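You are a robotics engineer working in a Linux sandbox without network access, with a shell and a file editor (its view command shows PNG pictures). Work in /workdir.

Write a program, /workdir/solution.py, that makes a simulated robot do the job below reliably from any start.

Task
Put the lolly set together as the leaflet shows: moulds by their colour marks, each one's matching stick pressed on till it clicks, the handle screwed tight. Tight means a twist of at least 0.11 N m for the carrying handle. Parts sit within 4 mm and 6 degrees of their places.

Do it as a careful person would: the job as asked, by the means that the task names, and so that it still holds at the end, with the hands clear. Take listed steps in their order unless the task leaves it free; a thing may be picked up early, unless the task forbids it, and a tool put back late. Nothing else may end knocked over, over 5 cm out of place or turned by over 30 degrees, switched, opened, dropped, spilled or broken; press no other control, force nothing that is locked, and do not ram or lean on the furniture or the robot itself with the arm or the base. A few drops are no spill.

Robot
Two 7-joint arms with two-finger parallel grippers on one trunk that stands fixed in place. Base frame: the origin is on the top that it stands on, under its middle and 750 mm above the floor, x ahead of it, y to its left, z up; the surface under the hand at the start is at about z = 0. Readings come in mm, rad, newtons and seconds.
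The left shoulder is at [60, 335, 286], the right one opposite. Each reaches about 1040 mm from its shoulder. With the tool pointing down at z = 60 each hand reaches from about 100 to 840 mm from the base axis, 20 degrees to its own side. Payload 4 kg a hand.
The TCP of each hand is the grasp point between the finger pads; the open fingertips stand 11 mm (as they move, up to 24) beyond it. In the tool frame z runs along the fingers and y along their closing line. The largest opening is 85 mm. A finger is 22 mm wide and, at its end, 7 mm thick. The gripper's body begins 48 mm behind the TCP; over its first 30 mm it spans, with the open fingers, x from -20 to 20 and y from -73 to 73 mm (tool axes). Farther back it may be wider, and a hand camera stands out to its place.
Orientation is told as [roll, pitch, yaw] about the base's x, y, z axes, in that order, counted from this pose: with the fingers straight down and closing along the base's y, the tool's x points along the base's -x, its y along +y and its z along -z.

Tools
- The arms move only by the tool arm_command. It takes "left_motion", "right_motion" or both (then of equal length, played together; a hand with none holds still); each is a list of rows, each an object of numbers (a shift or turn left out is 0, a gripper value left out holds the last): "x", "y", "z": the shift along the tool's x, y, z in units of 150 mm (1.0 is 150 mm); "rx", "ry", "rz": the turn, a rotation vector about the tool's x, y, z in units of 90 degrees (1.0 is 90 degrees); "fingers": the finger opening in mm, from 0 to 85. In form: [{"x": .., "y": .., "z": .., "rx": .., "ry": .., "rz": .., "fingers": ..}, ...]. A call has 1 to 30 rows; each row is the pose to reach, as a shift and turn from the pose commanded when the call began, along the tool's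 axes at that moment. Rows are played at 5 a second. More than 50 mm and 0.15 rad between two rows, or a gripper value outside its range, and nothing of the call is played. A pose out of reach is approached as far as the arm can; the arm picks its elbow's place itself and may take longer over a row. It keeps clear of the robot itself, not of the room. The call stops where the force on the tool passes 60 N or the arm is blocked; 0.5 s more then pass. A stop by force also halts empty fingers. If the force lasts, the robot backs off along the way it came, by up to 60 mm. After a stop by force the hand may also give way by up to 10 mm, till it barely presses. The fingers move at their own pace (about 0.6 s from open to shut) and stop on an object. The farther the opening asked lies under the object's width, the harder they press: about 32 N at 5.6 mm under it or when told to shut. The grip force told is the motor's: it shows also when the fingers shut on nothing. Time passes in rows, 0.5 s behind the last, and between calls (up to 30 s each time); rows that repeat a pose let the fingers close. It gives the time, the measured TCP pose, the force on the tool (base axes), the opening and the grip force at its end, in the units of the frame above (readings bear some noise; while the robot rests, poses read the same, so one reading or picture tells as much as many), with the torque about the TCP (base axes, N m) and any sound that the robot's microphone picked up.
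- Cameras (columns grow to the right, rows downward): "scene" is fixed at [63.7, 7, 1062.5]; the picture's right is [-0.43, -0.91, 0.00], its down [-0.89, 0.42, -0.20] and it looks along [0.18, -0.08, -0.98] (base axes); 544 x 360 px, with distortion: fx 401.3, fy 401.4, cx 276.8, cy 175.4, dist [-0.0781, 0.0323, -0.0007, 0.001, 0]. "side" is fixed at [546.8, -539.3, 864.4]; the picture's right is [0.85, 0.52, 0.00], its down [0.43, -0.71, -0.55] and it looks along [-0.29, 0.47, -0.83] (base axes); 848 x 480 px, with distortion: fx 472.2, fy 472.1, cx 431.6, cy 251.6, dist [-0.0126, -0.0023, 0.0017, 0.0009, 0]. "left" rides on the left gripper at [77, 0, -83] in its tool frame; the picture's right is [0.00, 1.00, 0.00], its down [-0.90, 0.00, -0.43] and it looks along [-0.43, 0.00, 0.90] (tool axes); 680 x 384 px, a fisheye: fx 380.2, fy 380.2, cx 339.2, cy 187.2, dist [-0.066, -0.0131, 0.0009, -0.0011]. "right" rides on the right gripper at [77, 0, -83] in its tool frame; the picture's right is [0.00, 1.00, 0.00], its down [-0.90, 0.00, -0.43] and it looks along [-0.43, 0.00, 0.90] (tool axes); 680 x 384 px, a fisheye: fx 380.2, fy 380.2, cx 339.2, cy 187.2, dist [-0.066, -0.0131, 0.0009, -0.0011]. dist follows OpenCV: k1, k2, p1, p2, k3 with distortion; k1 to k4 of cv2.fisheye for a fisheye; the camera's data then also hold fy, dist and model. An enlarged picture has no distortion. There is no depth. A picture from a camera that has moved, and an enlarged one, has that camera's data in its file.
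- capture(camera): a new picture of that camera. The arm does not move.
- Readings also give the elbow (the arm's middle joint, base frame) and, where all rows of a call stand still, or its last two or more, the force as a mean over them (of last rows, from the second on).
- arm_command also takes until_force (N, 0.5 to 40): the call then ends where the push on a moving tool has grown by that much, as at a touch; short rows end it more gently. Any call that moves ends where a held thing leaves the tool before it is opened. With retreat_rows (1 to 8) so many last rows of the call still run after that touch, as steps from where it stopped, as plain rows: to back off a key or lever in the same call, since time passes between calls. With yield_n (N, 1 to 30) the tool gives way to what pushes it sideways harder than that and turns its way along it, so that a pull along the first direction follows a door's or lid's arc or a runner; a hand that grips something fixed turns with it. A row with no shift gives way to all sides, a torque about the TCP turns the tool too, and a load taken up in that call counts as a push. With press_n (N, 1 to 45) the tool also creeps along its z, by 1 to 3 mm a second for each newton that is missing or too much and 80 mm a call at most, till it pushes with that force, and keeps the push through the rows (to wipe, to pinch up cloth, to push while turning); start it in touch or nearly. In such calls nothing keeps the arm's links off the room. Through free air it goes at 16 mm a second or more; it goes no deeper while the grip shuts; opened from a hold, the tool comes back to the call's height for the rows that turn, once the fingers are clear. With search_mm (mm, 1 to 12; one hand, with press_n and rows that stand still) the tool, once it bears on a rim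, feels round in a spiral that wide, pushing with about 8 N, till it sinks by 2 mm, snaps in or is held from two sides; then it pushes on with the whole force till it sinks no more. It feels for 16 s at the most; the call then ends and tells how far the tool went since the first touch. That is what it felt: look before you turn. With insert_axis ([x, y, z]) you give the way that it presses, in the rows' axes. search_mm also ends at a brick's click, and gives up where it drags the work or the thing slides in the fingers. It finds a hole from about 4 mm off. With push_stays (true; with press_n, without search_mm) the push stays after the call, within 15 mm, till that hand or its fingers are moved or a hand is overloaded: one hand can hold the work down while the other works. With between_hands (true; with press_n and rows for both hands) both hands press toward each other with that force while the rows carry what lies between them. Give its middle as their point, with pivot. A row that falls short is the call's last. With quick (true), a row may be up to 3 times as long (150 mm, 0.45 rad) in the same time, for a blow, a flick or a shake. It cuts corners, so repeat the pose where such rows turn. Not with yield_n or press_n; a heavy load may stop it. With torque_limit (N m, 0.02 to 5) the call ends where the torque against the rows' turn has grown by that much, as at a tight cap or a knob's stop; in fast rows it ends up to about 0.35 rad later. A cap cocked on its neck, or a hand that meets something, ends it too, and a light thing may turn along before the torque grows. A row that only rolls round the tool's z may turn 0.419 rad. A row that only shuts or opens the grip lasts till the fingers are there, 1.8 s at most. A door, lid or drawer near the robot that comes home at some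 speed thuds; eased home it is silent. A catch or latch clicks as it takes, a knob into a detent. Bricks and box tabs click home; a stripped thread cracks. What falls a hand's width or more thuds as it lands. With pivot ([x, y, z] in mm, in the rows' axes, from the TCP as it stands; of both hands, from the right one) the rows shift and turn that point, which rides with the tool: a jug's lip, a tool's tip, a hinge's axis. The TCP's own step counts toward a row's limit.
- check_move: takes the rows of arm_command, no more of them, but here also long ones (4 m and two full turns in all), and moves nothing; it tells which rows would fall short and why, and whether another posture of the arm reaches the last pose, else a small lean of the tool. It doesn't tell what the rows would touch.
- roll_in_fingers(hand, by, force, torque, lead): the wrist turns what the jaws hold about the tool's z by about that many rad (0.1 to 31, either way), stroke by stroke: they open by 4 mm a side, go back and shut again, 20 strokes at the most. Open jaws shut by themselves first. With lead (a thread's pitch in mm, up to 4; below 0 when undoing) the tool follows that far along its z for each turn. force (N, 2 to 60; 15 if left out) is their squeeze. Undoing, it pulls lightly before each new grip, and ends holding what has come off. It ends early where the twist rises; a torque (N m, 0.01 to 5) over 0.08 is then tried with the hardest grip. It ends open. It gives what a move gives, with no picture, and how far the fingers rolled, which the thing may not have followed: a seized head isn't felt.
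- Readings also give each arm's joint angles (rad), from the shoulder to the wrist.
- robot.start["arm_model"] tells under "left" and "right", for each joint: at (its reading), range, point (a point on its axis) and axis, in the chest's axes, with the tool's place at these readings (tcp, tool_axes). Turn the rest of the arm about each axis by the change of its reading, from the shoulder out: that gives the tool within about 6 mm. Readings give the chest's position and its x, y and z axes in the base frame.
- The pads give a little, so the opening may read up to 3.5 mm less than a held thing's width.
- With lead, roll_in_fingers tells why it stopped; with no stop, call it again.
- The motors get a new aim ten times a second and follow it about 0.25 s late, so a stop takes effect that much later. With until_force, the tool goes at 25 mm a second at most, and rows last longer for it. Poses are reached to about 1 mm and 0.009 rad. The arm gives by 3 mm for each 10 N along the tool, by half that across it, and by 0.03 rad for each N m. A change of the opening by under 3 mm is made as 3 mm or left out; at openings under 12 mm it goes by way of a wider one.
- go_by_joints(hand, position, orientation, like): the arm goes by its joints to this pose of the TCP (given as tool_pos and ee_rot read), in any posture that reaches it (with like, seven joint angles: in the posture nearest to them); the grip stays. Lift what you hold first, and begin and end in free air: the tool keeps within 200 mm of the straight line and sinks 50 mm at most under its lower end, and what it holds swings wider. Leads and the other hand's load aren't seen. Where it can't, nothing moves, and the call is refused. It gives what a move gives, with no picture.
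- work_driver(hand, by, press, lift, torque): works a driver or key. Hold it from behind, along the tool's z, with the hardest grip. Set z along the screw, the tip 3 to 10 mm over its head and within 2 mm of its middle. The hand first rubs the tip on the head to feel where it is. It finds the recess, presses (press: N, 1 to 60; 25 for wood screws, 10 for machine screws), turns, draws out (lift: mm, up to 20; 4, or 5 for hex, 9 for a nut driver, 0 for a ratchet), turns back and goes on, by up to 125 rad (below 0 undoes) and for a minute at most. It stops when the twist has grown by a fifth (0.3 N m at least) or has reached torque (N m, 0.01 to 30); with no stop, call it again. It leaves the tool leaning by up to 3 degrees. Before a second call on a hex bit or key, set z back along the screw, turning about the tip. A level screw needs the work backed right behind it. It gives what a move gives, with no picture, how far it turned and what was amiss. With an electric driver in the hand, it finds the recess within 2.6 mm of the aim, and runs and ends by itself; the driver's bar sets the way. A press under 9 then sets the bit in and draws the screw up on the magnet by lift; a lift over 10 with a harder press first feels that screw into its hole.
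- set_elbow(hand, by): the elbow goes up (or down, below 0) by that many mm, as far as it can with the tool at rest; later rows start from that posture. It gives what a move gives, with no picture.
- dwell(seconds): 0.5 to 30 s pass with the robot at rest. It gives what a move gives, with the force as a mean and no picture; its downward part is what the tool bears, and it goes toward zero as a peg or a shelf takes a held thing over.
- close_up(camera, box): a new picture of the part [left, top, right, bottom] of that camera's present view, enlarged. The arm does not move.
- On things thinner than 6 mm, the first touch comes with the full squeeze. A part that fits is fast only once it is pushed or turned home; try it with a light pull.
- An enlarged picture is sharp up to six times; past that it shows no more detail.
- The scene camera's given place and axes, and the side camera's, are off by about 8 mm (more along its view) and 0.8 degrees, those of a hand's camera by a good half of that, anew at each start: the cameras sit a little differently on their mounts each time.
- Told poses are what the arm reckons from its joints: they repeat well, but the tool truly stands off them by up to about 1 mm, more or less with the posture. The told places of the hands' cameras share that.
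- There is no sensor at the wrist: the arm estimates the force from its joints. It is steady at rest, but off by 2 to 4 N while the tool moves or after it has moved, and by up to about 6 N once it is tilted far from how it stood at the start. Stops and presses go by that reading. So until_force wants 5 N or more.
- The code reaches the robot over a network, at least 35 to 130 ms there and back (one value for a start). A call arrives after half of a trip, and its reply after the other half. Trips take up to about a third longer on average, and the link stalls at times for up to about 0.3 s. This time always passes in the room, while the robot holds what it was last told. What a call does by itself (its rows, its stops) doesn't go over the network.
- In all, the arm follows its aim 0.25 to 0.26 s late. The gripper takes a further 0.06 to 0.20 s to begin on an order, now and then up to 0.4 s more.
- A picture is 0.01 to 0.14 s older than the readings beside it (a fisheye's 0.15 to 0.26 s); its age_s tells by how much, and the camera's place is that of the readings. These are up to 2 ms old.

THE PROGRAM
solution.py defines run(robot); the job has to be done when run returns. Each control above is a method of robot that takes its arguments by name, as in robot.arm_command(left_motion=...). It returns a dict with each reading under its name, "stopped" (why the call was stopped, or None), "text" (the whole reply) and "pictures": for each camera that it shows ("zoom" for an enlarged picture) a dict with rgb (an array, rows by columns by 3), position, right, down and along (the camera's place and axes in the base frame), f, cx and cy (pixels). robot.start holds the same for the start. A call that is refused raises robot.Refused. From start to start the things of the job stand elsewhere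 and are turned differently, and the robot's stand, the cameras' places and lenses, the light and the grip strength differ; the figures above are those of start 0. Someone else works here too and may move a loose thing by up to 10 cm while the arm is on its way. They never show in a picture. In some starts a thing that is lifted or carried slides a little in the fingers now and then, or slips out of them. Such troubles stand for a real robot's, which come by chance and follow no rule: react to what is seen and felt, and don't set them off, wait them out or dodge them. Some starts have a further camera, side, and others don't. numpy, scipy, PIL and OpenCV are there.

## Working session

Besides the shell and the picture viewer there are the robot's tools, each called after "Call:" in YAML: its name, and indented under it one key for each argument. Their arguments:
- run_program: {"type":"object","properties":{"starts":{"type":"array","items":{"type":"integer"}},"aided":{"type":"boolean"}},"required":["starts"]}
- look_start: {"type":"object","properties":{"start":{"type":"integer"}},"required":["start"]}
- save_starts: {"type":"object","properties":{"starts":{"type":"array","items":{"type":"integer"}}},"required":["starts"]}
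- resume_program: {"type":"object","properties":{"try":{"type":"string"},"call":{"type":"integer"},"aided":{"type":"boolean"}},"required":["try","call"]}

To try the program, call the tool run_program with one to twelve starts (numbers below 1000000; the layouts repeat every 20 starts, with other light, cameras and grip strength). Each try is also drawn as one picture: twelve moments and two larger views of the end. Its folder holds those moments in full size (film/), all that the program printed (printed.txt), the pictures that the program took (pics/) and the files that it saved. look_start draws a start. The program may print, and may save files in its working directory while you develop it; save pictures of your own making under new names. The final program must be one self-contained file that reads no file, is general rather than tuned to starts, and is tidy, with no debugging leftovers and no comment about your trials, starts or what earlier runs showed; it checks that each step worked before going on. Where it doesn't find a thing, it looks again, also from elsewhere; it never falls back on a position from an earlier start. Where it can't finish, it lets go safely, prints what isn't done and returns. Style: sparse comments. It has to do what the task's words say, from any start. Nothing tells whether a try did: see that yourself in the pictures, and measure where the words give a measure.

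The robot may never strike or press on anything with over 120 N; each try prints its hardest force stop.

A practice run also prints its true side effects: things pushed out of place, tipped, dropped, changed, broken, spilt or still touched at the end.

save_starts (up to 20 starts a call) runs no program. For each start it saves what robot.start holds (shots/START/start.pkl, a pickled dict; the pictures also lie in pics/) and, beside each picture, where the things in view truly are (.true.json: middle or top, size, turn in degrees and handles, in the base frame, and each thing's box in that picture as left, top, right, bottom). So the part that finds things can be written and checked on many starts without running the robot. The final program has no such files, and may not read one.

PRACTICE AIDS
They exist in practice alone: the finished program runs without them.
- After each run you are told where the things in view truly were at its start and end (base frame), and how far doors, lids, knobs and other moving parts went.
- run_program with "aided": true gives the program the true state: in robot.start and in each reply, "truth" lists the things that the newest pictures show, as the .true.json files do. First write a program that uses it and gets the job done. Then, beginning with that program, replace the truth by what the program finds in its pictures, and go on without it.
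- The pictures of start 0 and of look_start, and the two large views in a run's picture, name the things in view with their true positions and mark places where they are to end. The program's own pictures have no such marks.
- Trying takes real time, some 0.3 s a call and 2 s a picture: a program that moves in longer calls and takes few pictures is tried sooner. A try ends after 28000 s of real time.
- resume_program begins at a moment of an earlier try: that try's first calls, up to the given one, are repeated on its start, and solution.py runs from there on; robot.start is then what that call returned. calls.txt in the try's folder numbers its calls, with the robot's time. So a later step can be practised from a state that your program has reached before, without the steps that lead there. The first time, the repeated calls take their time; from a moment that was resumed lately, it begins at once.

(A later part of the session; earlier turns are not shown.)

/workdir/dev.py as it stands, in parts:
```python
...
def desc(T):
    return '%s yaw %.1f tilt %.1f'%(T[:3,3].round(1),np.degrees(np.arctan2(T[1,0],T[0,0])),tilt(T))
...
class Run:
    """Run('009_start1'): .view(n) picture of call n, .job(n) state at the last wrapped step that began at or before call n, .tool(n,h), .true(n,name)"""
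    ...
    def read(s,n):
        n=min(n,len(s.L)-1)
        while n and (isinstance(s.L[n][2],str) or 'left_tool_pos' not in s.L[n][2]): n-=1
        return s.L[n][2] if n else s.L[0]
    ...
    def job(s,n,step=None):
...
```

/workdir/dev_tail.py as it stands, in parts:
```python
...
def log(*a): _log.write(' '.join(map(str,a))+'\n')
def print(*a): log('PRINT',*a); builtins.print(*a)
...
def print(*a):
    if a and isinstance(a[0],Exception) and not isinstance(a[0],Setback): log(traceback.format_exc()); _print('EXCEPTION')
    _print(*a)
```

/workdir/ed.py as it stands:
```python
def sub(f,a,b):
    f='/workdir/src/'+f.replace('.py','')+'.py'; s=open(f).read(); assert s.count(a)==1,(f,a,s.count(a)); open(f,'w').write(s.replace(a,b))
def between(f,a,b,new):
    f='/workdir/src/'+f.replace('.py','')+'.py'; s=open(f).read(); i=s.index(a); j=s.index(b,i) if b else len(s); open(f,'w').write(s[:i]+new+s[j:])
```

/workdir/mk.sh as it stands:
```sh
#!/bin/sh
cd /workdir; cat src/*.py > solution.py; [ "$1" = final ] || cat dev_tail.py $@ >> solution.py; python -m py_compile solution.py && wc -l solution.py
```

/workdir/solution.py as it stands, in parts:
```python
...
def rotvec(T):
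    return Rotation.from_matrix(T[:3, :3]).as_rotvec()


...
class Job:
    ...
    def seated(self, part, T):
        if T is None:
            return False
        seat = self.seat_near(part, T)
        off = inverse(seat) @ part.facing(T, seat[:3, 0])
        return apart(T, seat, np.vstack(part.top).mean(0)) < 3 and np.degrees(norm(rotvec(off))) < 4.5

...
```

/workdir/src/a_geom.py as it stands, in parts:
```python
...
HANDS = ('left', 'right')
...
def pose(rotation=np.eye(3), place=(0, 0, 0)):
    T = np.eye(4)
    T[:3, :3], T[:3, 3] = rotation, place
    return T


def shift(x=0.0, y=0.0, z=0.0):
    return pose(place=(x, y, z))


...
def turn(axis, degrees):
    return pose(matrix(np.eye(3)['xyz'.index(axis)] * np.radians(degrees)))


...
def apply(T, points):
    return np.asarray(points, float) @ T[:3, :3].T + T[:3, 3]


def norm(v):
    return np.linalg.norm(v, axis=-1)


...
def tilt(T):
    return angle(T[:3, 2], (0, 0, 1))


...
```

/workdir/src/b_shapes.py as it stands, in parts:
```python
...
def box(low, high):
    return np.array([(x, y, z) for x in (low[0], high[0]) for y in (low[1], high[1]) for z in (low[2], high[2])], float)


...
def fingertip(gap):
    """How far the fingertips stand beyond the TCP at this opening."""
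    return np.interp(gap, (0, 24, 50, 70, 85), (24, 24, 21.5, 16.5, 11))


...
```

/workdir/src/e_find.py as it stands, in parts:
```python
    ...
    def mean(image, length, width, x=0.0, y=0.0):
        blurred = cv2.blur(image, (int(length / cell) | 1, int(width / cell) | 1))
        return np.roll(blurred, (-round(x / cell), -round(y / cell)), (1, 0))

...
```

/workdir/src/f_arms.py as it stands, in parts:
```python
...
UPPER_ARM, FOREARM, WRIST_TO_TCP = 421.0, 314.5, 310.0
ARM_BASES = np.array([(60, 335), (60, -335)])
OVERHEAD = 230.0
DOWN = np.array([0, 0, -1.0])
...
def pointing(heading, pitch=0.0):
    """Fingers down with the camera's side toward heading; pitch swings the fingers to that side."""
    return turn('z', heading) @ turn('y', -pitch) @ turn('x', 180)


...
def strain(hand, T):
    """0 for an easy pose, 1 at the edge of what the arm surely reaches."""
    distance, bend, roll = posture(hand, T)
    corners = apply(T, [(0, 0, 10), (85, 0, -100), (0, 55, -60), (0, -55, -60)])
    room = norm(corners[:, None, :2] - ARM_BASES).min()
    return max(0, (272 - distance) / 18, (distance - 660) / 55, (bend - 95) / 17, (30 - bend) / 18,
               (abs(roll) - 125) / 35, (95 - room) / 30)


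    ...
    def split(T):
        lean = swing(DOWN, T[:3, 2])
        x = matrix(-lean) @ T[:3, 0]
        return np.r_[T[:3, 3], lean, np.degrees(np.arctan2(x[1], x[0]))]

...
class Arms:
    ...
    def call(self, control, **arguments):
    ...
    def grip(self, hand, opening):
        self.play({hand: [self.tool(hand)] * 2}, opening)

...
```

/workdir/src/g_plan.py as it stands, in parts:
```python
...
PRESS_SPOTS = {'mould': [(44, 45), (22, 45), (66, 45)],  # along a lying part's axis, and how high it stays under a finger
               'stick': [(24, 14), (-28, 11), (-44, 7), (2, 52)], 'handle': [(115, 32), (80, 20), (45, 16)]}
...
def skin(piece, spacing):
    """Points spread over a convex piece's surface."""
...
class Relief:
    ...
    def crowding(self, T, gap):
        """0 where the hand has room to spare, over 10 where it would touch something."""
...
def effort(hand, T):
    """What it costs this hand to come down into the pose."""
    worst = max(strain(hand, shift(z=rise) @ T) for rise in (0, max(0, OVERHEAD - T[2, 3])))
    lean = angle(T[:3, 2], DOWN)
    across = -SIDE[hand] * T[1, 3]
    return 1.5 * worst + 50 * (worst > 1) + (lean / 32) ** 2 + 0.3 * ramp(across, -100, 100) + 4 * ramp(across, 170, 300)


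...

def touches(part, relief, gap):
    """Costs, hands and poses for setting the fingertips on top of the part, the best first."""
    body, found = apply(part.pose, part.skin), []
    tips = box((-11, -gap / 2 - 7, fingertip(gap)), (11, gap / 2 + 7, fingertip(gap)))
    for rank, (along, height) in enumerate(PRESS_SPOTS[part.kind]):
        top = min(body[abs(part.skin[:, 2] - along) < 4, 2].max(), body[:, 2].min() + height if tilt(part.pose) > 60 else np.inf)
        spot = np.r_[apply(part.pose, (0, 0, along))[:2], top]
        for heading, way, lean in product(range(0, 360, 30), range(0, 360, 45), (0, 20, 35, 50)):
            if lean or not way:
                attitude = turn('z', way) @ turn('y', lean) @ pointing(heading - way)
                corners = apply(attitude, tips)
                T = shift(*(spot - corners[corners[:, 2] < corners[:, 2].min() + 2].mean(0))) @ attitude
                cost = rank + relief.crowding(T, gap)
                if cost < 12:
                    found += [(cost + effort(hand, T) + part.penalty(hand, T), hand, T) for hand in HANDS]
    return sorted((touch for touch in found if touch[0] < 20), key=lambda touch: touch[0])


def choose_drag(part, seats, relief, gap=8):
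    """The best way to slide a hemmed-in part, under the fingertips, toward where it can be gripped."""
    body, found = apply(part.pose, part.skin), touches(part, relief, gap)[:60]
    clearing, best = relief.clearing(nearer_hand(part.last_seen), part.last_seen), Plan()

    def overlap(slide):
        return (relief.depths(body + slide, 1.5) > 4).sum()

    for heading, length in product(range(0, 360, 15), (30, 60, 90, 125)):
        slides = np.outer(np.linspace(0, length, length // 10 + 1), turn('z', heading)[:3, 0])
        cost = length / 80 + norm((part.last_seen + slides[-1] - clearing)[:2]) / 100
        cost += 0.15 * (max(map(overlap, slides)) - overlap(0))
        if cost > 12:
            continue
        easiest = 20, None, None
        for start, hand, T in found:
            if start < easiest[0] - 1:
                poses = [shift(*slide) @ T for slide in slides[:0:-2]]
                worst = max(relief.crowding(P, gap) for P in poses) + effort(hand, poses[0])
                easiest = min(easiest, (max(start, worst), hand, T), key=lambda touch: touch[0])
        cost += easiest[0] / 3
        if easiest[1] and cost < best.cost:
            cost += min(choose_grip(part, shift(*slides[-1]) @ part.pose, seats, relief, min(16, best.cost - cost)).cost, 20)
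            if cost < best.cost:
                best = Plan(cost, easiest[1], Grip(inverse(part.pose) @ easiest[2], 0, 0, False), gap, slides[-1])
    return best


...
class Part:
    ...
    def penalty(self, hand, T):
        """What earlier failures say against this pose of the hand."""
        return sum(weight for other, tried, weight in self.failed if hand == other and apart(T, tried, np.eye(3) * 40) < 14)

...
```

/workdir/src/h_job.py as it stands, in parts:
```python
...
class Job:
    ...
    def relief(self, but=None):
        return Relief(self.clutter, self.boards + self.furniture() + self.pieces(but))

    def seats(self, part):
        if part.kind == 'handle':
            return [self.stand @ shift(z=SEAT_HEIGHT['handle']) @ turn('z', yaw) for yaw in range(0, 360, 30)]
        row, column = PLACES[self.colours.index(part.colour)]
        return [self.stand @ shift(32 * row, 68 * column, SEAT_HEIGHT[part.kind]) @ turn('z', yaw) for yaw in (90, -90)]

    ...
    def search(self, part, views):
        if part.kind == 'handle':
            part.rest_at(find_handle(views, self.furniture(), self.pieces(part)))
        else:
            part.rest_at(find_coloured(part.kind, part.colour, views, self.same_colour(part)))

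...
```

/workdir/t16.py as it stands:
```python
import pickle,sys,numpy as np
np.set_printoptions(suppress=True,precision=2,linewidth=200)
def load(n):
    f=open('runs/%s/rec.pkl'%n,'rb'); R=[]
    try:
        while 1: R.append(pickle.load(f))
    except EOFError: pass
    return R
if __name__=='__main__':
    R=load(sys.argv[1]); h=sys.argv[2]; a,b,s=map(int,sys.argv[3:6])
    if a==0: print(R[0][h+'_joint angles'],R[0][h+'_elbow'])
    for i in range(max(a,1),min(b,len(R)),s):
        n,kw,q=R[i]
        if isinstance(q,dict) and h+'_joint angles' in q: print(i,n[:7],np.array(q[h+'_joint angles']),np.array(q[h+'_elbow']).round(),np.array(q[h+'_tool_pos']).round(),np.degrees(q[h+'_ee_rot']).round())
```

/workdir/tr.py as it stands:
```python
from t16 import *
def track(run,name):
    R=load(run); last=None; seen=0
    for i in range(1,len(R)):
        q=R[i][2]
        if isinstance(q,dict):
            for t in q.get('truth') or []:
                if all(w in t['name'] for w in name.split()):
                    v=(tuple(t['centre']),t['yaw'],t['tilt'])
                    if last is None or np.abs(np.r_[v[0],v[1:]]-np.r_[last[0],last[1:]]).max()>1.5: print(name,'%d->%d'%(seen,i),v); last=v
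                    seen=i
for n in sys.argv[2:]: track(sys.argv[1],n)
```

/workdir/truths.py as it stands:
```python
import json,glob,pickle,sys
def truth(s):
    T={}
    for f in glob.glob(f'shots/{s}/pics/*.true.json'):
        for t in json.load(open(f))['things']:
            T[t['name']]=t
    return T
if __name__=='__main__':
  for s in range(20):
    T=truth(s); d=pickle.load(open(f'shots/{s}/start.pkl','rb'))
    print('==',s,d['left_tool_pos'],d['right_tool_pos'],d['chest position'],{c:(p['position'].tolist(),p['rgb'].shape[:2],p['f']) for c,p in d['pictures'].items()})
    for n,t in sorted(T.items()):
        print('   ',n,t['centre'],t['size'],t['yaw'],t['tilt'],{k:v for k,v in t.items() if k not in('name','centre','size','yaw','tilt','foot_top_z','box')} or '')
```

View /workdir/pics/m.png

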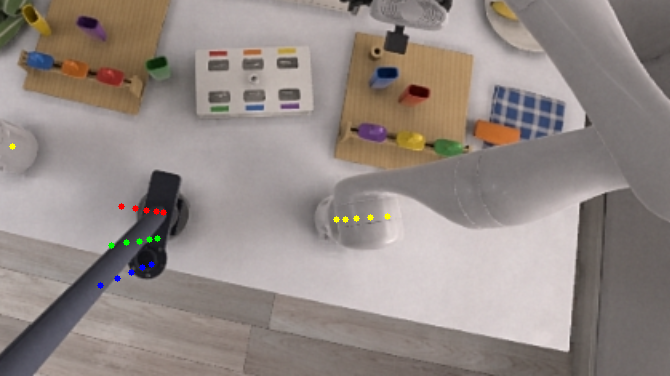

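```bash
cd /workdir; grep -n ARM_BASES src/*.py | cut -c1-120; python - <<'E'
from ed import *
sub('f_arms','''ARM_BASES = np.array([(60, 335), (60, -335)])
''','''COLUMNS = np.array([(60, 335), (60, -335), (0, 0)])  # the arms' bases and the camera mast
''')
sub('f_arms','''    room = norm(corners[:, None, :2] - ARM_BASES).min()
''','''    wrist = apply(T, [(0, 0, -z) for z in (150, 200, 250, WRIST_TO_TCP)])
    room = min(norm(corners[:, None, :2] - COLUMNS).min(), norm(wrist[:, :2]).min() - 35)
''')
between('g_plan','def touches(','def choose_drag(','''@cache
def stances(gap):
    """Poses of the hand that bear on the origin with the fingertips, upright or leaning, and what each costs."""
    tips, found = box((-11, -gap / 2 - 7, fingertip(gap)), (11, gap / 2 + 7, fingertip(gap))), []
    for heading, way in product(range(0, 360, 15), range(0, 360, 45)):
        for lean, offset in [(0, 6), (10, 0), (20, 0), (35, 0), (50, 0)] + [(0, 0)] * (way == 0):
            attitude = turn('z', heading + way) @ turn('y', lean) @ pointing(-way)
            corners = apply(attitude, tips)
            lowest = corners[corners[:, 2] < corners[:, 2].min() + (5 if lean <= 10 else 2)].mean(0)
            found.append((shift(*(offset * turn('z', heading + way)[:3, 0] - lowest)) @ attitude, offset / 5 + (lean == 10)))
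    return found


def touches(part, relief, gap):
    """Costs, hands and poses for setting the fingertips on top of the part, the best first."""
    body, found = apply(part.pose, part.skin), []
    for rank, (along, height) in enumerate(PRESS_SPOTS[part.kind]):
        top = min(body[abs(part.skin[:, 2] - along) < 4, 2].max(), body[:, 2].min() + height if tilt(part.pose) > 60 else np.inf)
        spot = shift(*apply(part.pose, (0, 0, along))[:2], top)
        for stance, cost in stances(gap):
            T = spot @ stance
            cost += rank + relief.crowding(T, gap)
            if cost < 12:
                found += [(cost + effort(hand, T) + part.penalty(hand, T), hand, T) for hand in HANDS]
    return sorted((touch for touch in found if touch[0] < 20), key=lambda touch: touch[0])


''')
E
cat > t28.py <<'E'
from dev import *
from multiprocessing import Pool
def f(name):
    R=Run(name); out=[]; seen=[]
    for e in R.S:
        if e[1] not in('drag',) and not(name=='028_start46' and e[0]==747 and e[1]=='pick'): continue
        j=R.job(e[0],e[1]); p=j.part
        if any(n==p.name and norm(q-p.last_seen)<10 for n,q in seen): continue
        seen.append((p.name,p.last_seen)); p.failed=[]
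        rel=j.relief(p); s=j.seats(p); t=time.process_time(); d=choose_drag(p,s,rel)
        out.append('%s %d %s: %.1f %s %s %s n%d cpu%.0f'%(name,e[0],p.name,d.cost,d.hand,d.slide,desc(p.pose@d.grip.pose) if d.hand else '',0,time.process_time()-t))
    return out
names=[d.split('/')[-1] for d in sorted(glob.glob('runs/019*')+glob.glob('runs/02[03458]*')) if 'dragplan' in open(d+'/log.txt').read()]
with Pool(2) as P:
    for o in P.imap(f,names):
        for l in o: print(l)
E
timeout 550 python t28.py 2>&1 | head -40
```

```text
src/f_arms.py:4:ARM_BASES = np.array([(60, 335), (60, -335)])
src/f_arms.py:35:    room = norm(corners[:, None, :2] - ARM_BASES).min()
019_start12 309 yellow stick: 11.4 right [90.  0.  0.] [ 263.9 -363.9   44. ] yaw 90.0 tilt 130.0 n0 cpu2
020_start28 503 handle: 6.2 right [ 15.   -25.98   0.  ] [ 397.4 -229.9   56.6] yaw -105.0 tilt 180.0 n0 cpu6
023_start31 340 yellow stick: 9.8 right [ -0. -90.   0.] [ 107.2 -403.9   40.1] yaw -165.0 tilt 145.0 n0 cpu5
023_start34 497 red stick: 6.9 left [ 86.93 -23.29   0.  ] [272.8 379.8  44.1] yaw 150.0 tilt 130.0 n0 cpu4
023_start35 168 orange mould: 21.0 right [-25.98  15.     0.  ] [ 475.6 -118.5   60.9] yaw 150.0 tilt 180.0 n0 cpu18
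023_start35 186 orange mould: 5.5 right [-28.98   7.76   0.  ] [ 460.2 -111.7   46.6] yaw 150.0 tilt 180.0 n0 cpu9
023_start35 360 green mould: 8.2 left [120.74 -32.35   0.  ] [315.9 148.3  48.2] yaw 105.0 tilt 160.0 n0 cpu5
023_start38 65 yellow mould: 12.2 left [-57.96 -15.53   0.  ] [328.5 427.1  65. ] yaw 120.0 tilt 160.0 n0 cpu9
024_start115 189 green mould: 8.0 right [120.74 -32.35   0.  ] [316.8 149.9  46.2] yaw 75.0 tilt 180.0 n0 cpu5
024_start118 64 yellow mould: 12.3 left [-57.96 -15.53   0.  ] [327.8 424.7  64.4] yaw 120.0 tilt 160.0 n0 cpu7
025_start108 64 yellow mould: 9.2 left [-21.21  21.21   0.  ] [241.7 390.5  54.1] yaw 120.0 tilt 160.0 n0 cpu7
028_start46 747 handle: 11.2 left [-77.94  45.     0.  ] [ 210.9 -169.1   44.2] yaw -165.0 tilt 170.0 n0 cpu6
028_start48 70 yellow mould: 9.4 left [-42.43  42.43   0.  ] [241.6 389.2  55.2] yaw 120.0 tilt 160.0 n0 cpu8
028_start48 111 yellow mould: 8.3 left [-28.98  -7.76   0.  ] [234.2 458.1  50.6] yaw -0.0 tilt 160.0 n0 cpu12
028_start48 313 red mould: 7.1 right [77.94 45.    0.  ] [ 266.2 -466.9   58.2] yaw 0.0 tilt 145.0 n0 cpu9
028_start49 291 yellow stick: 8.0 right [30.  0.  0.] [ 298.6 -212.4   45.8] yaw 120.0 tilt 160.0 n0 cpu3
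```

```bash
cd /workdir; cat > mkres.py <<'E'
from dev import *
import base64,zlib
R=Run(sys.argv[1]); j=R.job(int(sys.argv[2]),'pick')
keep=('pose','last_seen','fastened','done','presses')
st=(j.arms.mounts,j.stand,j.colours,j.racks,j.clutter.astype('f2'),[{k:vars(p)[k] for k in keep} for p in j.parts],{h:{k:v for k,v in R.L[0]['pictures'][h].items() if k!='rgb'} for h in HANDS})
open('x_res.py','w').write('''import base64,zlib
def _su(j):
    j.arms.mounts,j.stand,j.colours,j.racks,c,P,L=pickle.loads(zlib.decompress(base64.b64decode(%r))); j.clutter=c.astype(float)
    for p,d in zip(j.parts,P): vars(p).update(d)
    j.arms.robot.start['pictures']={h:{**L[h],'rgb':np.zeros((384,680,3))} for h in HANDS}; j.arms.call('dwell',seconds=0.5)
Job.set_up=_su
'''%base64.b64encode(zlib.compress(pickle.dumps(st))))
E
python mkres.py 028_start46 747; ./mk.sh x_res.py
```

```text
1857 solution.py
```

Call:
resume_program:
  try: "028_start46"
  call: 747
  aided: true

```text
start 46: the program ran to its end; ended at 1609 s after 160 calls; force stops 0; side effects: none; picture: runs/029_start46/film.png
truly, at the start (base frame, mm): lolly stand middle [286.0, -116.0, 35.0], turned -76.0 degrees; red lolly mould middle [316.0, -428.0, 53.0], turned -90.0 degrees; orange lolly mould middle [284.0, -613.0, 14.0], turned 173.0 degrees; yellow lolly mould middle [319.0, 340.0, 53.0], turned -136.0 degrees; green lolly mould middle [273.0, 72.0, 43.0], turned -62.0 degrees; blue lolly mould middle [340.0, -364.0, 53.0], turned 102.0 degrees; purple lolly mould middle [325.0, 223.0, 53.0], turned -91.0 degrees; red lolly stick middle [230.0, 153.0, 75.0], turned -91.0 degrees; orange lolly stick middle [232.0, 225.0, 75.0], turned -91.0 degrees; yellow lolly stick middle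 [223.0, -427.0, 75.0], turned -90.0 degrees; green lolly stick middle [222.0, -499.0, 75.0], turned -90.0 degrees; blue lolly stick middle [233.0, 297.0, 75.0], turned -91.0 degrees; purple lolly stick middle [223.0, -355.0, 75.0], turned -90.0 degrees; carrying handle middle [538.0, -402.0, 11.0], turned -65.0 degrees; lid middle [550.0, 190.0, 201.0], turned -78.0 degrees; almond drink carton middle [550.0, 190.0, 102.0], turned -78.0 degrees
truly, at the end (base frame, mm): lolly stand middle [286.0, -116.0, 35.0], turned -76.0 degrees; red lolly mould middle [302.0, -42.0, 51.0], turned 103.0 degrees; orange lolly mould middle [318.0, -108.0, 51.0], turned -76.0 degrees; yellow lolly mould middle [334.0, -174.0, 51.0], turned 104.0 degrees; green lolly mould middle [239.0, -57.0, 51.0], turned -77.0 degrees; blue lolly mould middle [255.0, -124.0, 51.0], turned -72.0 degrees; purple lolly mould middle [272.0, -190.0, 51.0], turned -77.0 degrees; red lolly stick middle [302.0, -42.0, 86.0], turned -76.0 degrees; orange lolly stick middle [318.0, -108.0, 86.0], turned -76.0 degrees; yellow lolly stick middle [334.0, -175.0, 86.0], turned -76.0 degrees; green lolly stick middle [239.0, -56.0, 86.0], turned 104.0 degrees; blue lolly stick middle [255.0, -124.0, 86.0], turned -73.0 degrees; purple lolly stick middle [271.0, -190.0, 86.0], turned 104.0 degrees; carrying handle middle [151.0, -140.0, 11.0], turned -164.0 degrees; lid middle [550.0, 190.0, 201.0], turned -78.0 degrees; lid middle [600.0, 330.0, 109.0], turned -82.0 degrees
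t full dimensional.

EXCEPTION
QH6154 Qhull precision error: Initial simplex is flat (facet 1 is coplanar with the interior point)

While executing:  | qhull i Qt
Options selected for Qhull 2020.2.r 2020/08/31:
  run-id 1926093260  incidence  Qtriangulate  _pre-merge  _zero-centrum
  _max-width 2.7e+02  Error-roundoff 7.7e-13  _one-merge 5.4e-12
  _near-inside 2.7e-11  Visible-distance 1.5e-12  U-max-coplanar 1.5e-12
  Width-outside 3.1e-12  _wide-facet 9.2e-12  _maxoutside 6.1e-12

The input to qhull appears to be less than 3 dimensional, or a
computation has overflowed.

Qhull could not construct a clearly convex simplex from points:
- p7(v4): 3.8e+02 -3e+02    10
- p1(v3): 2.1e+02 -5.5e+02    10
- p4(v2): 4.4e+02 -4.8e+02    10
- p0(v1): 1.8e+02 -3.8e+02    10

The center point is coplanar with a facet, or a vertex is coplanar
with a neighboring facet.  The maximum round off error for
computing distances is 7.7e-13.  The center point, facets and distances
to the center point are as follows:

center point    302.5   -427.5       10

facet p1 p4 p0 distance=    0
facet p7 p4 p0 distance=    0
facet p7 p1 p0 distance=    0
facet p7 p1 p4 distance=    0

These points either have a maximum or minimum x-coordinate, or
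they maximize the determinant for k coordinates.  Trial points
are first selected from points that maximize a coordinate.

The min and max coordinates for each dimension are:
  0:       176       442  difference=  266
  1:      -552  -2.225e-308  difference=  552
  2:        10        10  difference=    0

If the input should be full dimensional, you have several options that
may determine an initial simplex:
  - use 'QJ'  to joggle the input and make it full dimensional
  - use 'QbB' to scale the points to the unit cube
  - use 'QR0' to randomly rotate the input for different maximum points
  - use 'Qs'  to search all points for the initial simplex
  - use 'En'  to specify a maximum roundoff error less than 7.7e-13.
  - trace execution with 'T3' to see the determinant for each point.

If the input is lower dimensional:
  - use 'QJ' to joggle the input and make it full dimensional
  - use 'Qbk:0Bk:0' to delete coordinate k from the input.  You should
    pick the coordinate with the least range.  The hull will have the
    correct topology.
  - determine the flat containing the points, rotate the points
    into a coordinate plane, and delete the other coordinates.
  - add one or more points to make the input full dimensional.

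Not done: handle
```

```bash
cd /workdir; sed -i "s/j.clutter=c.astype(float)/j.clutter=c.astype(float); j.boards=[r for r in j.racks if not np.ptp(r[:,2])]; j.racks=solid(j.racks)/" mkres.py; python mkres.py 028_start46 747; ./mk.sh x_res.py
```

```text
1857 solution.py
```

Call:
resume_program:
  try: "028_start46"
  call: 747
  aided: true

```text
start 46: the program ran to its end; ended at 1619 s after 100 calls; force stops 0; side effects: none; picture: runs/030_start46/film.png
truly, at the start (base frame, mm): lolly stand middle [286.0, -116.0, 35.0], turned -76.0 degrees; red lolly mould middle [316.0, -428.0, 53.0], turned -90.0 degrees; orange lolly mould middle [284.0, -613.0, 14.0], turned 173.0 degrees; yellow lolly mould middle [319.0, 340.0, 53.0], turned -136.0 degrees; green lolly mould middle [273.0, 72.0, 43.0], turned -62.0 degrees; blue lolly mould middle [340.0, -364.0, 53.0], turned 102.0 degrees; purple lolly mould middle [325.0, 223.0, 53.0], turned -91.0 degrees; red lolly stick middle [230.0, 153.0, 75.0], turned -91.0 degrees; orange lolly stick middle [232.0, 225.0, 75.0], turned -91.0 degrees; yellow lolly stick middle [223.0, -427.0, 75.0], turned -90.0 degrees; green lolly stick middle [222.0, -499.0, 75.0], turned -90.0 degrees; blue lolly stick middle [233.0, 297.0, 75.0], turned -91.0 degrees; purple lolly stick middle [223.0, -355.0, 75.0], turned -90.0 degrees; carrying handle middle [538.0, -402.0, 11.0], turned -65.0 degrees; lid middle [550.0, 190.0, 201.0], turned -78.0 degrees; almond drink carton middle [550.0, 190.0, 102.0], turned -78.0 degrees
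truly, at the end (base frame, mm): lolly stand middle [286.0, -116.0, 35.0], turned -76.0 degrees; red lolly mould middle [302.0, -42.0, 51.0], turned 103.0 degrees; orange lolly mould middle [318.0, -108.0, 51.0], turned -76.0 degrees; yellow lolly mould middle [334.0, -174.0, 51.0], turned 104.0 degrees; green lolly mould middle [239.0, -57.0, 51.0], turned -77.0 degrees; blue lolly mould middle [255.0, -124.0, 51.0], turned -72.0 degrees; purple lolly mould middle [272.0, -190.0, 51.0], turned -77.0 degrees; red lolly stick middle [302.0, -42.0, 86.0], turned -77.0 degrees; orange lolly stick middle [318.0, -108.0, 86.0], turned -76.0 degrees; yellow lolly stick middle [334.0, -175.0, 86.0], turned -76.0 degrees; green lolly stick middle [239.0, -56.0, 86.0], turned 104.0 degrees; blue lolly stick middle [255.0, -124.0, 86.0], turned -73.0 degrees; purple lolly stick middle [271.0, -190.0, 86.0], turned 104.0 degrees; carrying handle middle [286.0, -116.0, 122.0], turned -45.0 degrees; lid middle [550.0, 190.0, 201.0], turned -78.0 degrees; lid middle [600.0, 330.0, 109.0], turned -82.0 degrees
The lolly set is put together.
```

```bash
cd /workdir; ./mk.sh x_chaos.py
```

```text
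1875 solution.py
```

Call:
run_program:
  starts: [55,58,50,53,47,68]
  aided: true

```text
start 55: the program ran to its end; ended at 1482 s after 790 calls; force stops 0; side effects: none; picture: runs/031_start55/film.png
truly, at the start (base frame, mm): lolly stand middle [299.0, 1.0, 35.0], turned -103.0 degrees; red lolly mould middle [313.0, -315.0, 53.0], turned -90.0 degrees; orange lolly mould middle [406.0, -503.0, 11.0], turned 6.0 degrees; yellow lolly mould middle [396.0, 375.0, 53.0], turned -134.0 degrees; green lolly mould middle [315.0, 150.0, 11.0], turned -112.0 degrees; blue lolly mould middle [403.0, -192.0, 53.0], turned -1.0 degrees; purple lolly mould middle [317.0, 311.0, 53.0], turned -101.0 degrees; red lolly stick middle [212.0, 257.0, 75.0], turned -101.0 degrees; orange lolly stick middle [225.0, 328.0, 75.0], turned -101.0 degrees; yellow lolly stick middle [220.0, -315.0, 75.0], turned -90.0 degrees; green lolly stick middle [220.0, -387.0, 75.0], turned -90.0 degrees; blue lolly stick middle [238.0, 398.0, 75.0], turned -101.0 degrees; purple lolly stick middle [220.0, -243.0, 75.0], turned -90.0 degrees; carrying handle middle [460.0, -242.0, 17.0], turned 32.0 degrees; lid middle [550.0, 290.0, 201.0], turned -78.0 degrees; almond drink carton middle [550.0, 290.0, 102.0], turned -78.0 degrees
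truly, at the end (base frame, mm): lolly stand middle [297.0, 2.0, 35.0], turned -105.0 degrees; red lolly mould middle [346.0, 59.0, 51.0], turned 74.0 degrees; orange lolly mould middle [328.0, -7.0, 51.0], turned 76.0 degrees; yellow lolly mould middle [311.0, -73.0, 51.0], turned 76.0 degrees; green lolly mould middle [285.0, 75.0, 51.0], turned 75.0 degrees; blue lolly mould middle [266.0, 10.0, 51.0], turned 75.0 degrees; purple lolly mould middle [248.0, -56.0, 51.0], turned -105.0 degrees; red lolly stick middle [346.0, 60.0, 86.0], turned -106.0 degrees; orange lolly stick middle [328.0, -7.0, 86.0], turned -105.0 degrees; yellow lolly stick middle [310.0, -73.0, 86.0], turned -104.0 degrees; green lolly stick middle [285.0, 76.0, 86.0], turned 75.0 degrees; blue lolly stick middle [266.0, 10.0, 86.0], turned 75.0 degrees; purple lolly stick middle [248.0, -57.0, 86.0], turned -104.0 degrees; carrying handle middle [297.0, 2.0, 122.0], turned 47.0 degrees; lid middle [550.0, 290.0, 201.0], turned -78.0 degrees; almond drink carton middle [550.0, 290.0, 102.0], turned -78.0 degrees
test drop of yellow mould
test drop of yellow stick
test drop of red stick
test drop of purple stick
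test drop of blue stick
test drop of green stick
The lolly set is put together.

start 58: the program ran to its end; ended at 1172 s after 609 calls; force stops 0; side effects: none; picture: runs/031_start58/film.png
truly, at the start (base frame, mm): lolly stand middle [280.0, -31.0, 35.0], turned -95.0 degrees; red lolly mould middle [315.0, -374.0, 53.0], turned -93.0 degrees; orange lolly mould middle [389.0, -469.0, 53.0], turned -154.0 degrees; yellow lolly mould middle [330.0, 424.0, 21.0], turned 179.0 degrees; green lolly mould middle [338.0, 148.0, 53.0], turned -112.0 degrees; blue lolly mould middle [328.0, -231.0, 43.0], turned -74.0 degrees; purple lolly mould middle [314.0, 247.0, 53.0], turned -93.0 degrees; red lolly stick middle [218.0, 180.0, 75.0], turned -93.0 degrees; orange lolly stick middle [222.0, 252.0, 75.0], turned -93.0 degrees; yellow lolly stick middle [223.0, -370.0, 75.0], turned -93.0 degrees; green lolly stick middle [219.0, -442.0, 75.0], turned -93.0 degrees; blue lolly stick middle [225.0, 324.0, 75.0], turned -93.0 degrees; purple lolly stick middle [226.0, -298.0, 75.0], turned -93.0 degrees; carrying handle middle [460.0, -310.0, 16.0], turned 22.0 degrees; lid middle [550.0, 240.0, 201.0], turned -78.0 degrees; almond drink carton middle [550.0, 240.0, 102.0], turned -78.0 degrees
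truly, at the end (base frame, mm): lolly stand middle [279.0, -31.0, 35.0], turned -96.0 degrees; red lolly mould middle [319.0, 34.0, 51.0], turned 84.0 degrees; orange lolly mould middle [311.0, -35.0, 51.0], turned -96.0 degrees; yellow lolly mould middle [305.0, -101.0, 51.0], turned 85.0 degrees; green lolly mould middle [255.0, 40.0, 51.0], turned -96.0 degrees; blue lolly mould middle [248.0, -27.0, 51.0], turned -95.0 degrees; purple lolly mould middle [241.0, -95.0, 51.0], turned -96.0 degrees; red lolly stick middle [319.0, 34.0, 86.0], turned 84.0 degrees; orange lolly stick middle [311.0, -35.0, 86.0], turned -96.0 degrees; yellow lolly stick middle [305.0, -101.0, 86.0], turned 85.0 degrees; green lolly stick middle [255.0, 39.0, 86.0], turned 85.0 degrees; blue lolly stick middle [248.0, -27.0, 86.0], turned 84.0 degrees; purple lolly stick middle [241.0, -94.0, 86.0], turned -95.0 degrees; carrying handle middle [279.0, -31.0, 122.0], turned -125.0 degrees; lid middle [550.0, 240.0, 201.0], turned -78.0 degrees; lid middle [600.0, 380.0, 109.0], turned -82.0 degrees
test drop of yellow stick
test drop of blue stick
test drop of green stick
test drop of handle
The lolly set is put together.

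start 50: the program ran to its end; ended at 1328 s after 717 calls; force stops 0; side effects: none; picture: runs/031_start50/film.png
truly, at the start (base frame, mm): lolly stand middle [299.0, -90.0, 35.0], turned -99.0 degrees; red lolly mould middle [313.0, -415.0, 53.0], turned -90.0 degrees; orange lolly mould middle [364.0, -565.0, 43.0], turned 19.0 degrees; yellow lolly mould middle [362.0, 341.0, 53.0], turned 80.0 degrees; green lolly mould middle [288.0, 125.0, 53.0], turned 140.0 degrees; blue lolly mould middle [316.0, -356.0, 53.0], turned -170.0 degrees; purple lolly mould middle [313.0, 235.0, 53.0], turned -93.0 degrees; red lolly stick middle [216.0, 168.0, 75.0], turned -93.0 degrees; orange lolly stick middle [220.0, 239.0, 75.0], turned -93.0 degrees; yellow lolly stick middle [220.0, -415.0, 75.0], turned -90.0 degrees; green lolly stick middle [220.0, -487.0, 75.0], turned -90.0 degrees; blue lolly stick middle [223.0, 311.0, 75.0], turned -93.0 degrees; purple lolly stick middle [220.0, -343.0, 75.0], turned -90.0 degrees; carrying handle middle [416.0, -375.0, 20.0], turned 38.0 degrees; lid middle [550.0, 190.0, 201.0], turned -78.0 degrees; almond drink carton middle [550.0, 190.0, 102.0], turned -78.0 degrees
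truly, at the end (base frame, mm): lolly stand middle [299.0, -90.0, 35.0], turned -99.0 degrees; red lolly mould middle [342.0, -28.0, 51.0], turned 81.0 degrees; orange lolly mould middle [331.0, -95.0, 51.0], turned 80.0 degrees; yellow lolly mould middle [320.0, -162.0, 51.0], turned -100.0 degrees; green lolly mould middle [278.0, -17.0, 51.0], turned 81.0 degrees; blue lolly mould middle [268.0, -85.0, 51.0], turned -100.0 degrees; purple lolly mould middle [257.0, -151.0, 51.0], turned 81.0 degrees; red lolly stick middle [342.0, -28.0, 86.0], turned 81.0 degrees; orange lolly stick middle [331.0, -95.0, 86.0], turned 80.0 degrees; yellow lolly stick middle [320.0, -162.0, 86.0], turned 80.0 degrees; green lolly stick middle [278.0, -17.0, 86.0], turned 81.0 degrees; blue lolly stick middle [268.0, -85.0, 86.0], turned 81.0 degrees; purple lolly stick middle [257.0, -152.0, 86.0], turned -99.0 degrees; carrying handle middle [299.0, -90.0, 122.0], turned 105.0 degrees; lid middle [550.0, 190.0, 201.0], turned -78.0 degrees; lid middle [600.0, 330.0, 109.0], turned -82.0 degrees
test drop of red mould
test drop of purple stick
test drop of blue stick
test drop of handle
The lolly set is put together.

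start 53: the program ran to its end; ended at 1354 s after 724 calls; force stops 0; side effects: none; picture: runs/031_start53/film.png
truly, at the start (base frame, mm): lolly stand middle [285.0, -19.0, 35.0], turned -89.0 degrees; red lolly mould middle [307.0, -330.0, 53.0], turned -84.0 degrees; orange lolly mould middle [345.0, -417.0, 53.0], turned 109.0 degrees; yellow lolly mould middle [282.0, 352.0, 53.0], turned 92.0 degrees; green lolly mould middle [266.0, 139.0, 11.0], turned 2.0 degrees; blue lolly mould middle [337.0, -226.0, 53.0], turned -174.0 degrees; purple lolly mould middle [320.0, 305.0, 53.0], turned -93.0 degrees; red lolly stick middle [223.0, 238.0, 75.0], turned -93.0 degrees; orange lolly stick middle [227.0, 310.0, 75.0], turned -93.0 degrees; yellow lolly stick middle [215.0, -340.0, 75.0], turned -84.0 degrees; green lolly stick middle [222.0, -411.0, 75.0], turned -84.0 degrees; blue lolly stick middle [231.0, 382.0, 75.0], turned -93.0 degrees; purple lolly stick middle [207.0, -268.0, 75.0], turned -84.0 degrees; carrying handle middle [421.0, -111.0, 11.0], turned 129.0 degrees; lid middle [550.0, 290.0, 201.0], turned -78.0 degrees; almond drink carton middle [550.0, 290.0, 102.0], turned -78.0 degrees
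truly, at the end (base frame, mm): lolly stand middle [285.0, -19.0, 35.0], turned -89.0 degrees; red lolly mould middle [316.0, 50.0, 51.0], turned -89.0 degrees; orange lolly mould middle [317.0, -17.0, 51.0], turned -89.0 degrees; yellow lolly mould middle [318.0, -86.0, 51.0], turned 86.0 degrees; green lolly mould middle [253.0, 48.0, 51.0], turned 91.0 degrees; blue lolly mould middle [253.0, -19.0, 51.0], turned -89.0 degrees; purple lolly mould middle [254.0, -87.0, 51.0], turned 91.0 degrees; red lolly stick middle [316.0, 49.0, 86.0], turned -89.0 degrees; orange lolly stick middle [317.0, -18.0, 86.0], turned -89.0 degrees; yellow lolly stick middle [318.0, -85.0, 86.0], turned -94.0 degrees; green lolly stick middle [253.0, 49.0, 86.0], turned 91.0 degrees; blue lolly stick middle [253.0, -20.0, 86.0], turned -89.0 degrees; purple lolly stick middle [254.0, -87.0, 86.0], turned -89.0 degrees; carrying handle middle [285.0, -19.0, 122.0], turned -3.0 degrees; lid middle [550.0, 290.0, 201.0], turned -78.0 degrees; almond drink carton middle [550.0, 290.0, 102.0], turned -78.0 degrees
test drop of yellow mould
test drop of blue stick
test drop of green stick
a part slipped out of the fingers
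test drop of handle
The lolly set is put together.

start 47: the program ran to its end; ended at 1412 s after 788 calls; force stops 0; side effects: none; picture: runs/031_start47/film.png
truly, at the start (base frame, mm): lolly stand middle [295.0, 0.0, 35.0], turned -90.0 degrees; red lolly mould middle [316.0, -327.0, 53.0], turned -91.0 degrees; orange lolly mould middle [377.0, -347.0, 53.0], turned 75.0 degrees; yellow lolly mould middle [340.0, 400.0, 53.0], turned -128.0 degrees; green lolly mould middle [282.0, 144.0, 43.0], turned -3.0 degrees; blue lolly mould middle [287.0, -154.0, 43.0], turned 90.0 degrees; purple lolly mould middle [306.0, 314.0, 53.0], turned -84.0 degrees; red lolly stick middle [221.0, 232.0, 75.0], turned -84.0 degrees; orange lolly stick middle [214.0, 304.0, 75.0], turned -84.0 degrees; yellow lolly stick middle [223.0, -326.0, 75.0], turned -91.0 degrees; green lolly stick middle [222.0, -398.0, 75.0], turned -91.0 degrees; blue lolly stick middle [206.0, 376.0, 75.0], turned -84.0 degrees; purple lolly stick middle [224.0, -254.0, 75.0], turned -91.0 degrees; carrying handle middle [400.0, -199.0, 16.0], turned 144.0 degrees; lid middle [550.0, 290.0, 201.0], turned -78.0 degrees; almond drink carton middle [550.0, 290.0, 102.0], turned -78.0 degrees
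truly, at the end (base frame, mm): lolly stand middle [295.0, 0.0, 35.0], turned -90.0 degrees; red lolly mould middle [327.0, 67.0, 51.0], turned -90.0 degrees; orange lolly mould middle [328.0, 1.0, 51.0], turned -91.0 degrees; yellow lolly mould middle [327.0, -68.0, 51.0], turned -90.0 degrees; green lolly mould middle [263.0, 68.0, 51.0], turned -90.0 degrees; blue lolly mould middle [264.0, 0.0, 51.0], turned 90.0 degrees; purple lolly mould middle [263.0, -68.0, 51.0], turned -91.0 degrees; red lolly stick middle [327.0, 68.0, 86.0], turned -90.0 degrees; orange lolly stick middle [328.0, 0.0, 86.0], turned -91.0 degrees; yellow lolly stick middle [327.0, -68.0, 86.0], turned -90.0 degrees; green lolly stick middle [263.0, 67.0, 86.0], turned -90.0 degrees; blue lolly stick middle [264.0, 0.0, 86.0], turned -90.0 degrees; purple lolly stick middle [263.0, -69.0, 86.0], turned -91.0 degrees; carrying handle middle [295.0, 0.0, 122.0], turned -29.0 degrees; lid middle [550.0, 290.0, 201.0], turned -78.0 degrees; almond drink carton middle [550.0, 290.0, 102.0], turned -78.0 degrees
test drop of yellow mould
test drop of red mould
test drop of purple mould
test drop of yellow stick
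test drop of orange stick
test drop of red stick
test drop of blue stick
test drop of green stick
The lolly set is put together.

start 68: the program ran to its end; ended at 1591 s after 839 calls; force stops 0; side effects: none; picture: runs/031_start68/film.png
truly, at the start (base frame, mm): lolly stand middle [297.0, -105.0, 35.0], turned -62.0 degrees; red lolly mould middle [309.0, -415.0, 53.0], turned -93.0 degrees; orange lolly mould middle [392.0, -618.0, 13.0], turned -175.0 degrees; yellow lolly mould middle [242.0, 389.0, 11.0], turned 0.0 degrees; green lolly mould middle [363.0, 174.0, 53.0], turned 57.0 degrees; blue lolly mould middle [332.0, -270.0, 43.0], turned 142.0 degrees; purple lolly mould middle [308.0, 211.0, 53.0], turned -90.0 degrees; red lolly stick middle [215.0, 139.0, 75.0], turned -90.0 degrees; orange lolly stick middle [215.0, 211.0, 75.0], turned -90.0 degrees; yellow lolly stick middle [216.0, -411.0, 75.0], turned -93.0 degrees; green lolly stick middle [213.0, -483.0, 75.0], turned -93.0 degrees; blue lolly stick middle [215.0, 283.0, 75.0], turned -90.0 degrees; purple lolly stick middle [220.0, -339.0, 75.0], turned -93.0 degrees; carrying handle middle [431.0, -360.0, 21.0], turned -92.0 degrees; lid middle [550.0, 190.0, 201.0], turned -78.0 degrees; lolly leaflet middle [580.0, -95.0, 133.0], turned -88.0 degrees
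truly, at the end (base frame, mm): lolly stand middle [297.0, -105.0, 35.0], turned -62.0 degrees; red lolly mould middle [293.0, -30.0, 51.0], turned -62.0 degrees; orange lolly mould middle [326.0, -91.0, 51.0], turned 118.0 degrees; yellow lolly mould middle [356.0, -151.0, 51.0], turned -62.0 degrees; green lolly mould middle [236.0, -61.0, 51.0], turned 118.0 degrees; blue lolly mould middle [268.0, -120.0, 51.0], turned -62.0 degrees; purple lolly mould middle [301.0, -180.0, 51.0], turned 118.0 degrees; red lolly stick middle [294.0, -30.0, 86.0], turned -62.0 degrees; orange lolly stick middle [326.0, -90.0, 86.0], turned -62.0 degrees; yellow lolly stick middle [357.0, -151.0, 86.0], turned 118.0 degrees; green lolly stick middle [236.0, -61.0, 86.0], turned -62.0 degrees; blue lolly stick middle [268.0, -120.0, 86.0], turned -61.0 degrees; purple lolly stick middle [301.0, -181.0, 86.0], turned 119.0 degrees; carrying handle middle [297.0, -105.0, 122.0], turned 178.0 degrees; lid middle [550.0, 190.0, 201.0], turned -78.0 degrees; lid middle [600.0, 330.0, 109.0], turned -82.0 degrees
test drop of purple mould
test drop of green mould
test drop of red stick
the other hand met something on its way to the red stick
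the other hand met something on its way to the red stick
test drop of blue stick
test drop of green stick
test drop of handle
The lolly set is put together.
```

```bash
cd /workdir; python tr.py 031_start53 'yellow mould' | tail -5; grep -n 'DROP\|slipped' runs/031_start53/log.txt | cut -c1-80; grep -B1 'DROP handle' runs/031_start53/log.txt | cut -c1-60; cat > t29.py <<'E'
import re,glob,numpy as np
out=[]
for f in sorted(glob.glob('runs/02[045]_*/log.txt')):
    yaw=None; buf=[]
    for l in open(f):
        m=re.search(r'yaw (\S+) tilt (\S+)',l)
        if 'track_stand True' in l: yaw=float(m[1]); buf=[]
        elif 'find_in_seat  [' in l:
            d=(float(m[1])-yaw)%180-90; t=float(m[2]); z=float(re.search(r'\[([^\]]*)\]',l)[1].split()[2])
            buf.append((np.hypot(d,t) if abs(z-59)>9 else t,d,t,z))
        elif l.strip().startswith('inspect'): out+=buf; buf=[]
a=np.array(out); print(len(a),np.percentile(a[:,0],(50,90,99,100)).round(2)); print(a[np.argsort(-a[:,0])[:6]].round(1))
E
python t29.py; grep 'find_in_seat  \[31[6-9]' runs/031_start53/log.txt | grep -- ' -8[4-7]' | cut -c1-170 | tail -4
```

```text
yellow mould 91->92 ((307.0, 66.0, 175.0), 91.0, 1)
yellow mould 93->94 ((317.0, -86.0, 149.0), 91.0, 1)
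yellow mould 96->97 ((318.0, -86.0, 151.0), 90.0, 1)
yellow mould 97->98 ((318.0, -86.0, 51.0), 91.0, 1)
yellow mould 590->591 ((318.0, -86.0, 51.0), 86.0, 0)
77:DROP yellow mould [313.4   0.6 198.7]
396:DROP blue stick [237.5 268.7 202.3]
501:DROP green stick [ 228.5 -313.9  244.9]
637:PRINT a part slipped out of the fingers
681:DROP handle [ 410.1 -159.9  176. ]
#631 t1095 right=3 until=10 [410.1, -159.9, 176.0] F[0, 0, -
DROP handle [ 410.1 -159.9  176. ]
   find_in_seat  [317.7 -86.5  91.5] yaw 90.4 tilt 0.3 q0.89 [318.2 -86.1  86. ] yaw 90.4 tilt 0.0  TRUE [318.0, -87.0, 86.0] yaw -90.0 tilt 0 
   find_in_seat  [318.3 -85.8  91.4] yaw 86.7 tilt 0.7 q0.76 [318.3 -86.4  86. ] yaw 90.4 tilt 0.0  TRUE [318.0, -86.0, 86.0] yaw -94.0 tilt 0 
   find_in_seat  [318.  -85.5  91.1] yaw 86.7 tilt 0.5 q0.84 [318.2 -86.1  86. ] yaw 90.5 tilt 0.0  TRUE [318.0, -86.0, 86.0] yaw -94.0 tilt 0 
   find_in_seat  [318.3 -85.3  91.8] yaw 86.2 tilt 0.5 q0.80 [318.5 -86.2  86. ] yaw 90.5 tilt 0.0  TRUE [318.0, -85.0, 86.0] yaw -94.0 tilt 0 Traceback (most recent call last):
  File "/workdir/t29.py", line 9, in <module>
    d=(float(m[1])-yaw)%180-90; t=float(m[2]); z=float(re.search(r'\[([^\]]*)\]',l)[1].split()[2])
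       ~~~~~~~~~~~^~~~
TypeError: unsupported operand type(s) for -: 'float' and 'NoneType'
```

```bash
cd /workdir; sed -i "s/if 'track_stand True' in l/if re.search('track_stand +True',l)/" t29.py; python t29.py
```

```text
627 [0.5  0.99 1.52 3.22]
[[ 3.2 -0.4  3.2 93.4]
 [ 3.1 -0.5  3.1 93.5]
 [ 3.   0.3  3.   8.2]
 [ 2.4  2.4  0.2  7.7]
 [ 2.  -0.7  1.9  8.8]
 [ 1.6 -0.5  1.5  7.5]]
```

```bash
cd /workdir; python - <<'E'
from ed import *
sub('h_job','np.degrees(norm(rotvec(off))) < 4.5','np.degrees(norm(rotvec(off))) < 4')
E
./mk.sh final; cp solution.py bak/solution_final1.py
grep -n -i 'open(\|pickle\|truth\|debug\|trial\|start [0-9]\|\btest\|TODO' solution.py | head; awk 'length>130' solution.py | wc -l; grep -c '#' solution.py; grep -n 'print(' solution.py; python - <<'E'
import ast,re
s=open('/workdir/solution.py').read(); t=ast.parse(s)
names={n.name for n in ast.walk(t) if isinstance(n,(ast.FunctionDef,ast.ClassDef))}|{n.id for b in t.body if isinstance(b,ast.Assign) for x in b.targets for n in ast.walk(x) if isinstance(n,ast.Name)}|{a.asname or a.name for n in t.body if isinstance(n,(ast.Import,ast.ImportFrom)) for a in n.names}
print('unused:',[n for n in names if len(re.findall(r'\b'+n+r'\b',s))<2])
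E
```

```text
1775 solution.py
1533:    def into_the_open(self, part):
1541:        self.into_the_open(part)
1593:        self.into_the_open(part)
0
30
1302:                print(setback)
1735:                print(setback)
1762:                print(setback)
1773:        print(setback)
1775:    print('Not done: ' + ', '.join(left) if left else 'The lolly set is put together.')
unused: ['run']
```

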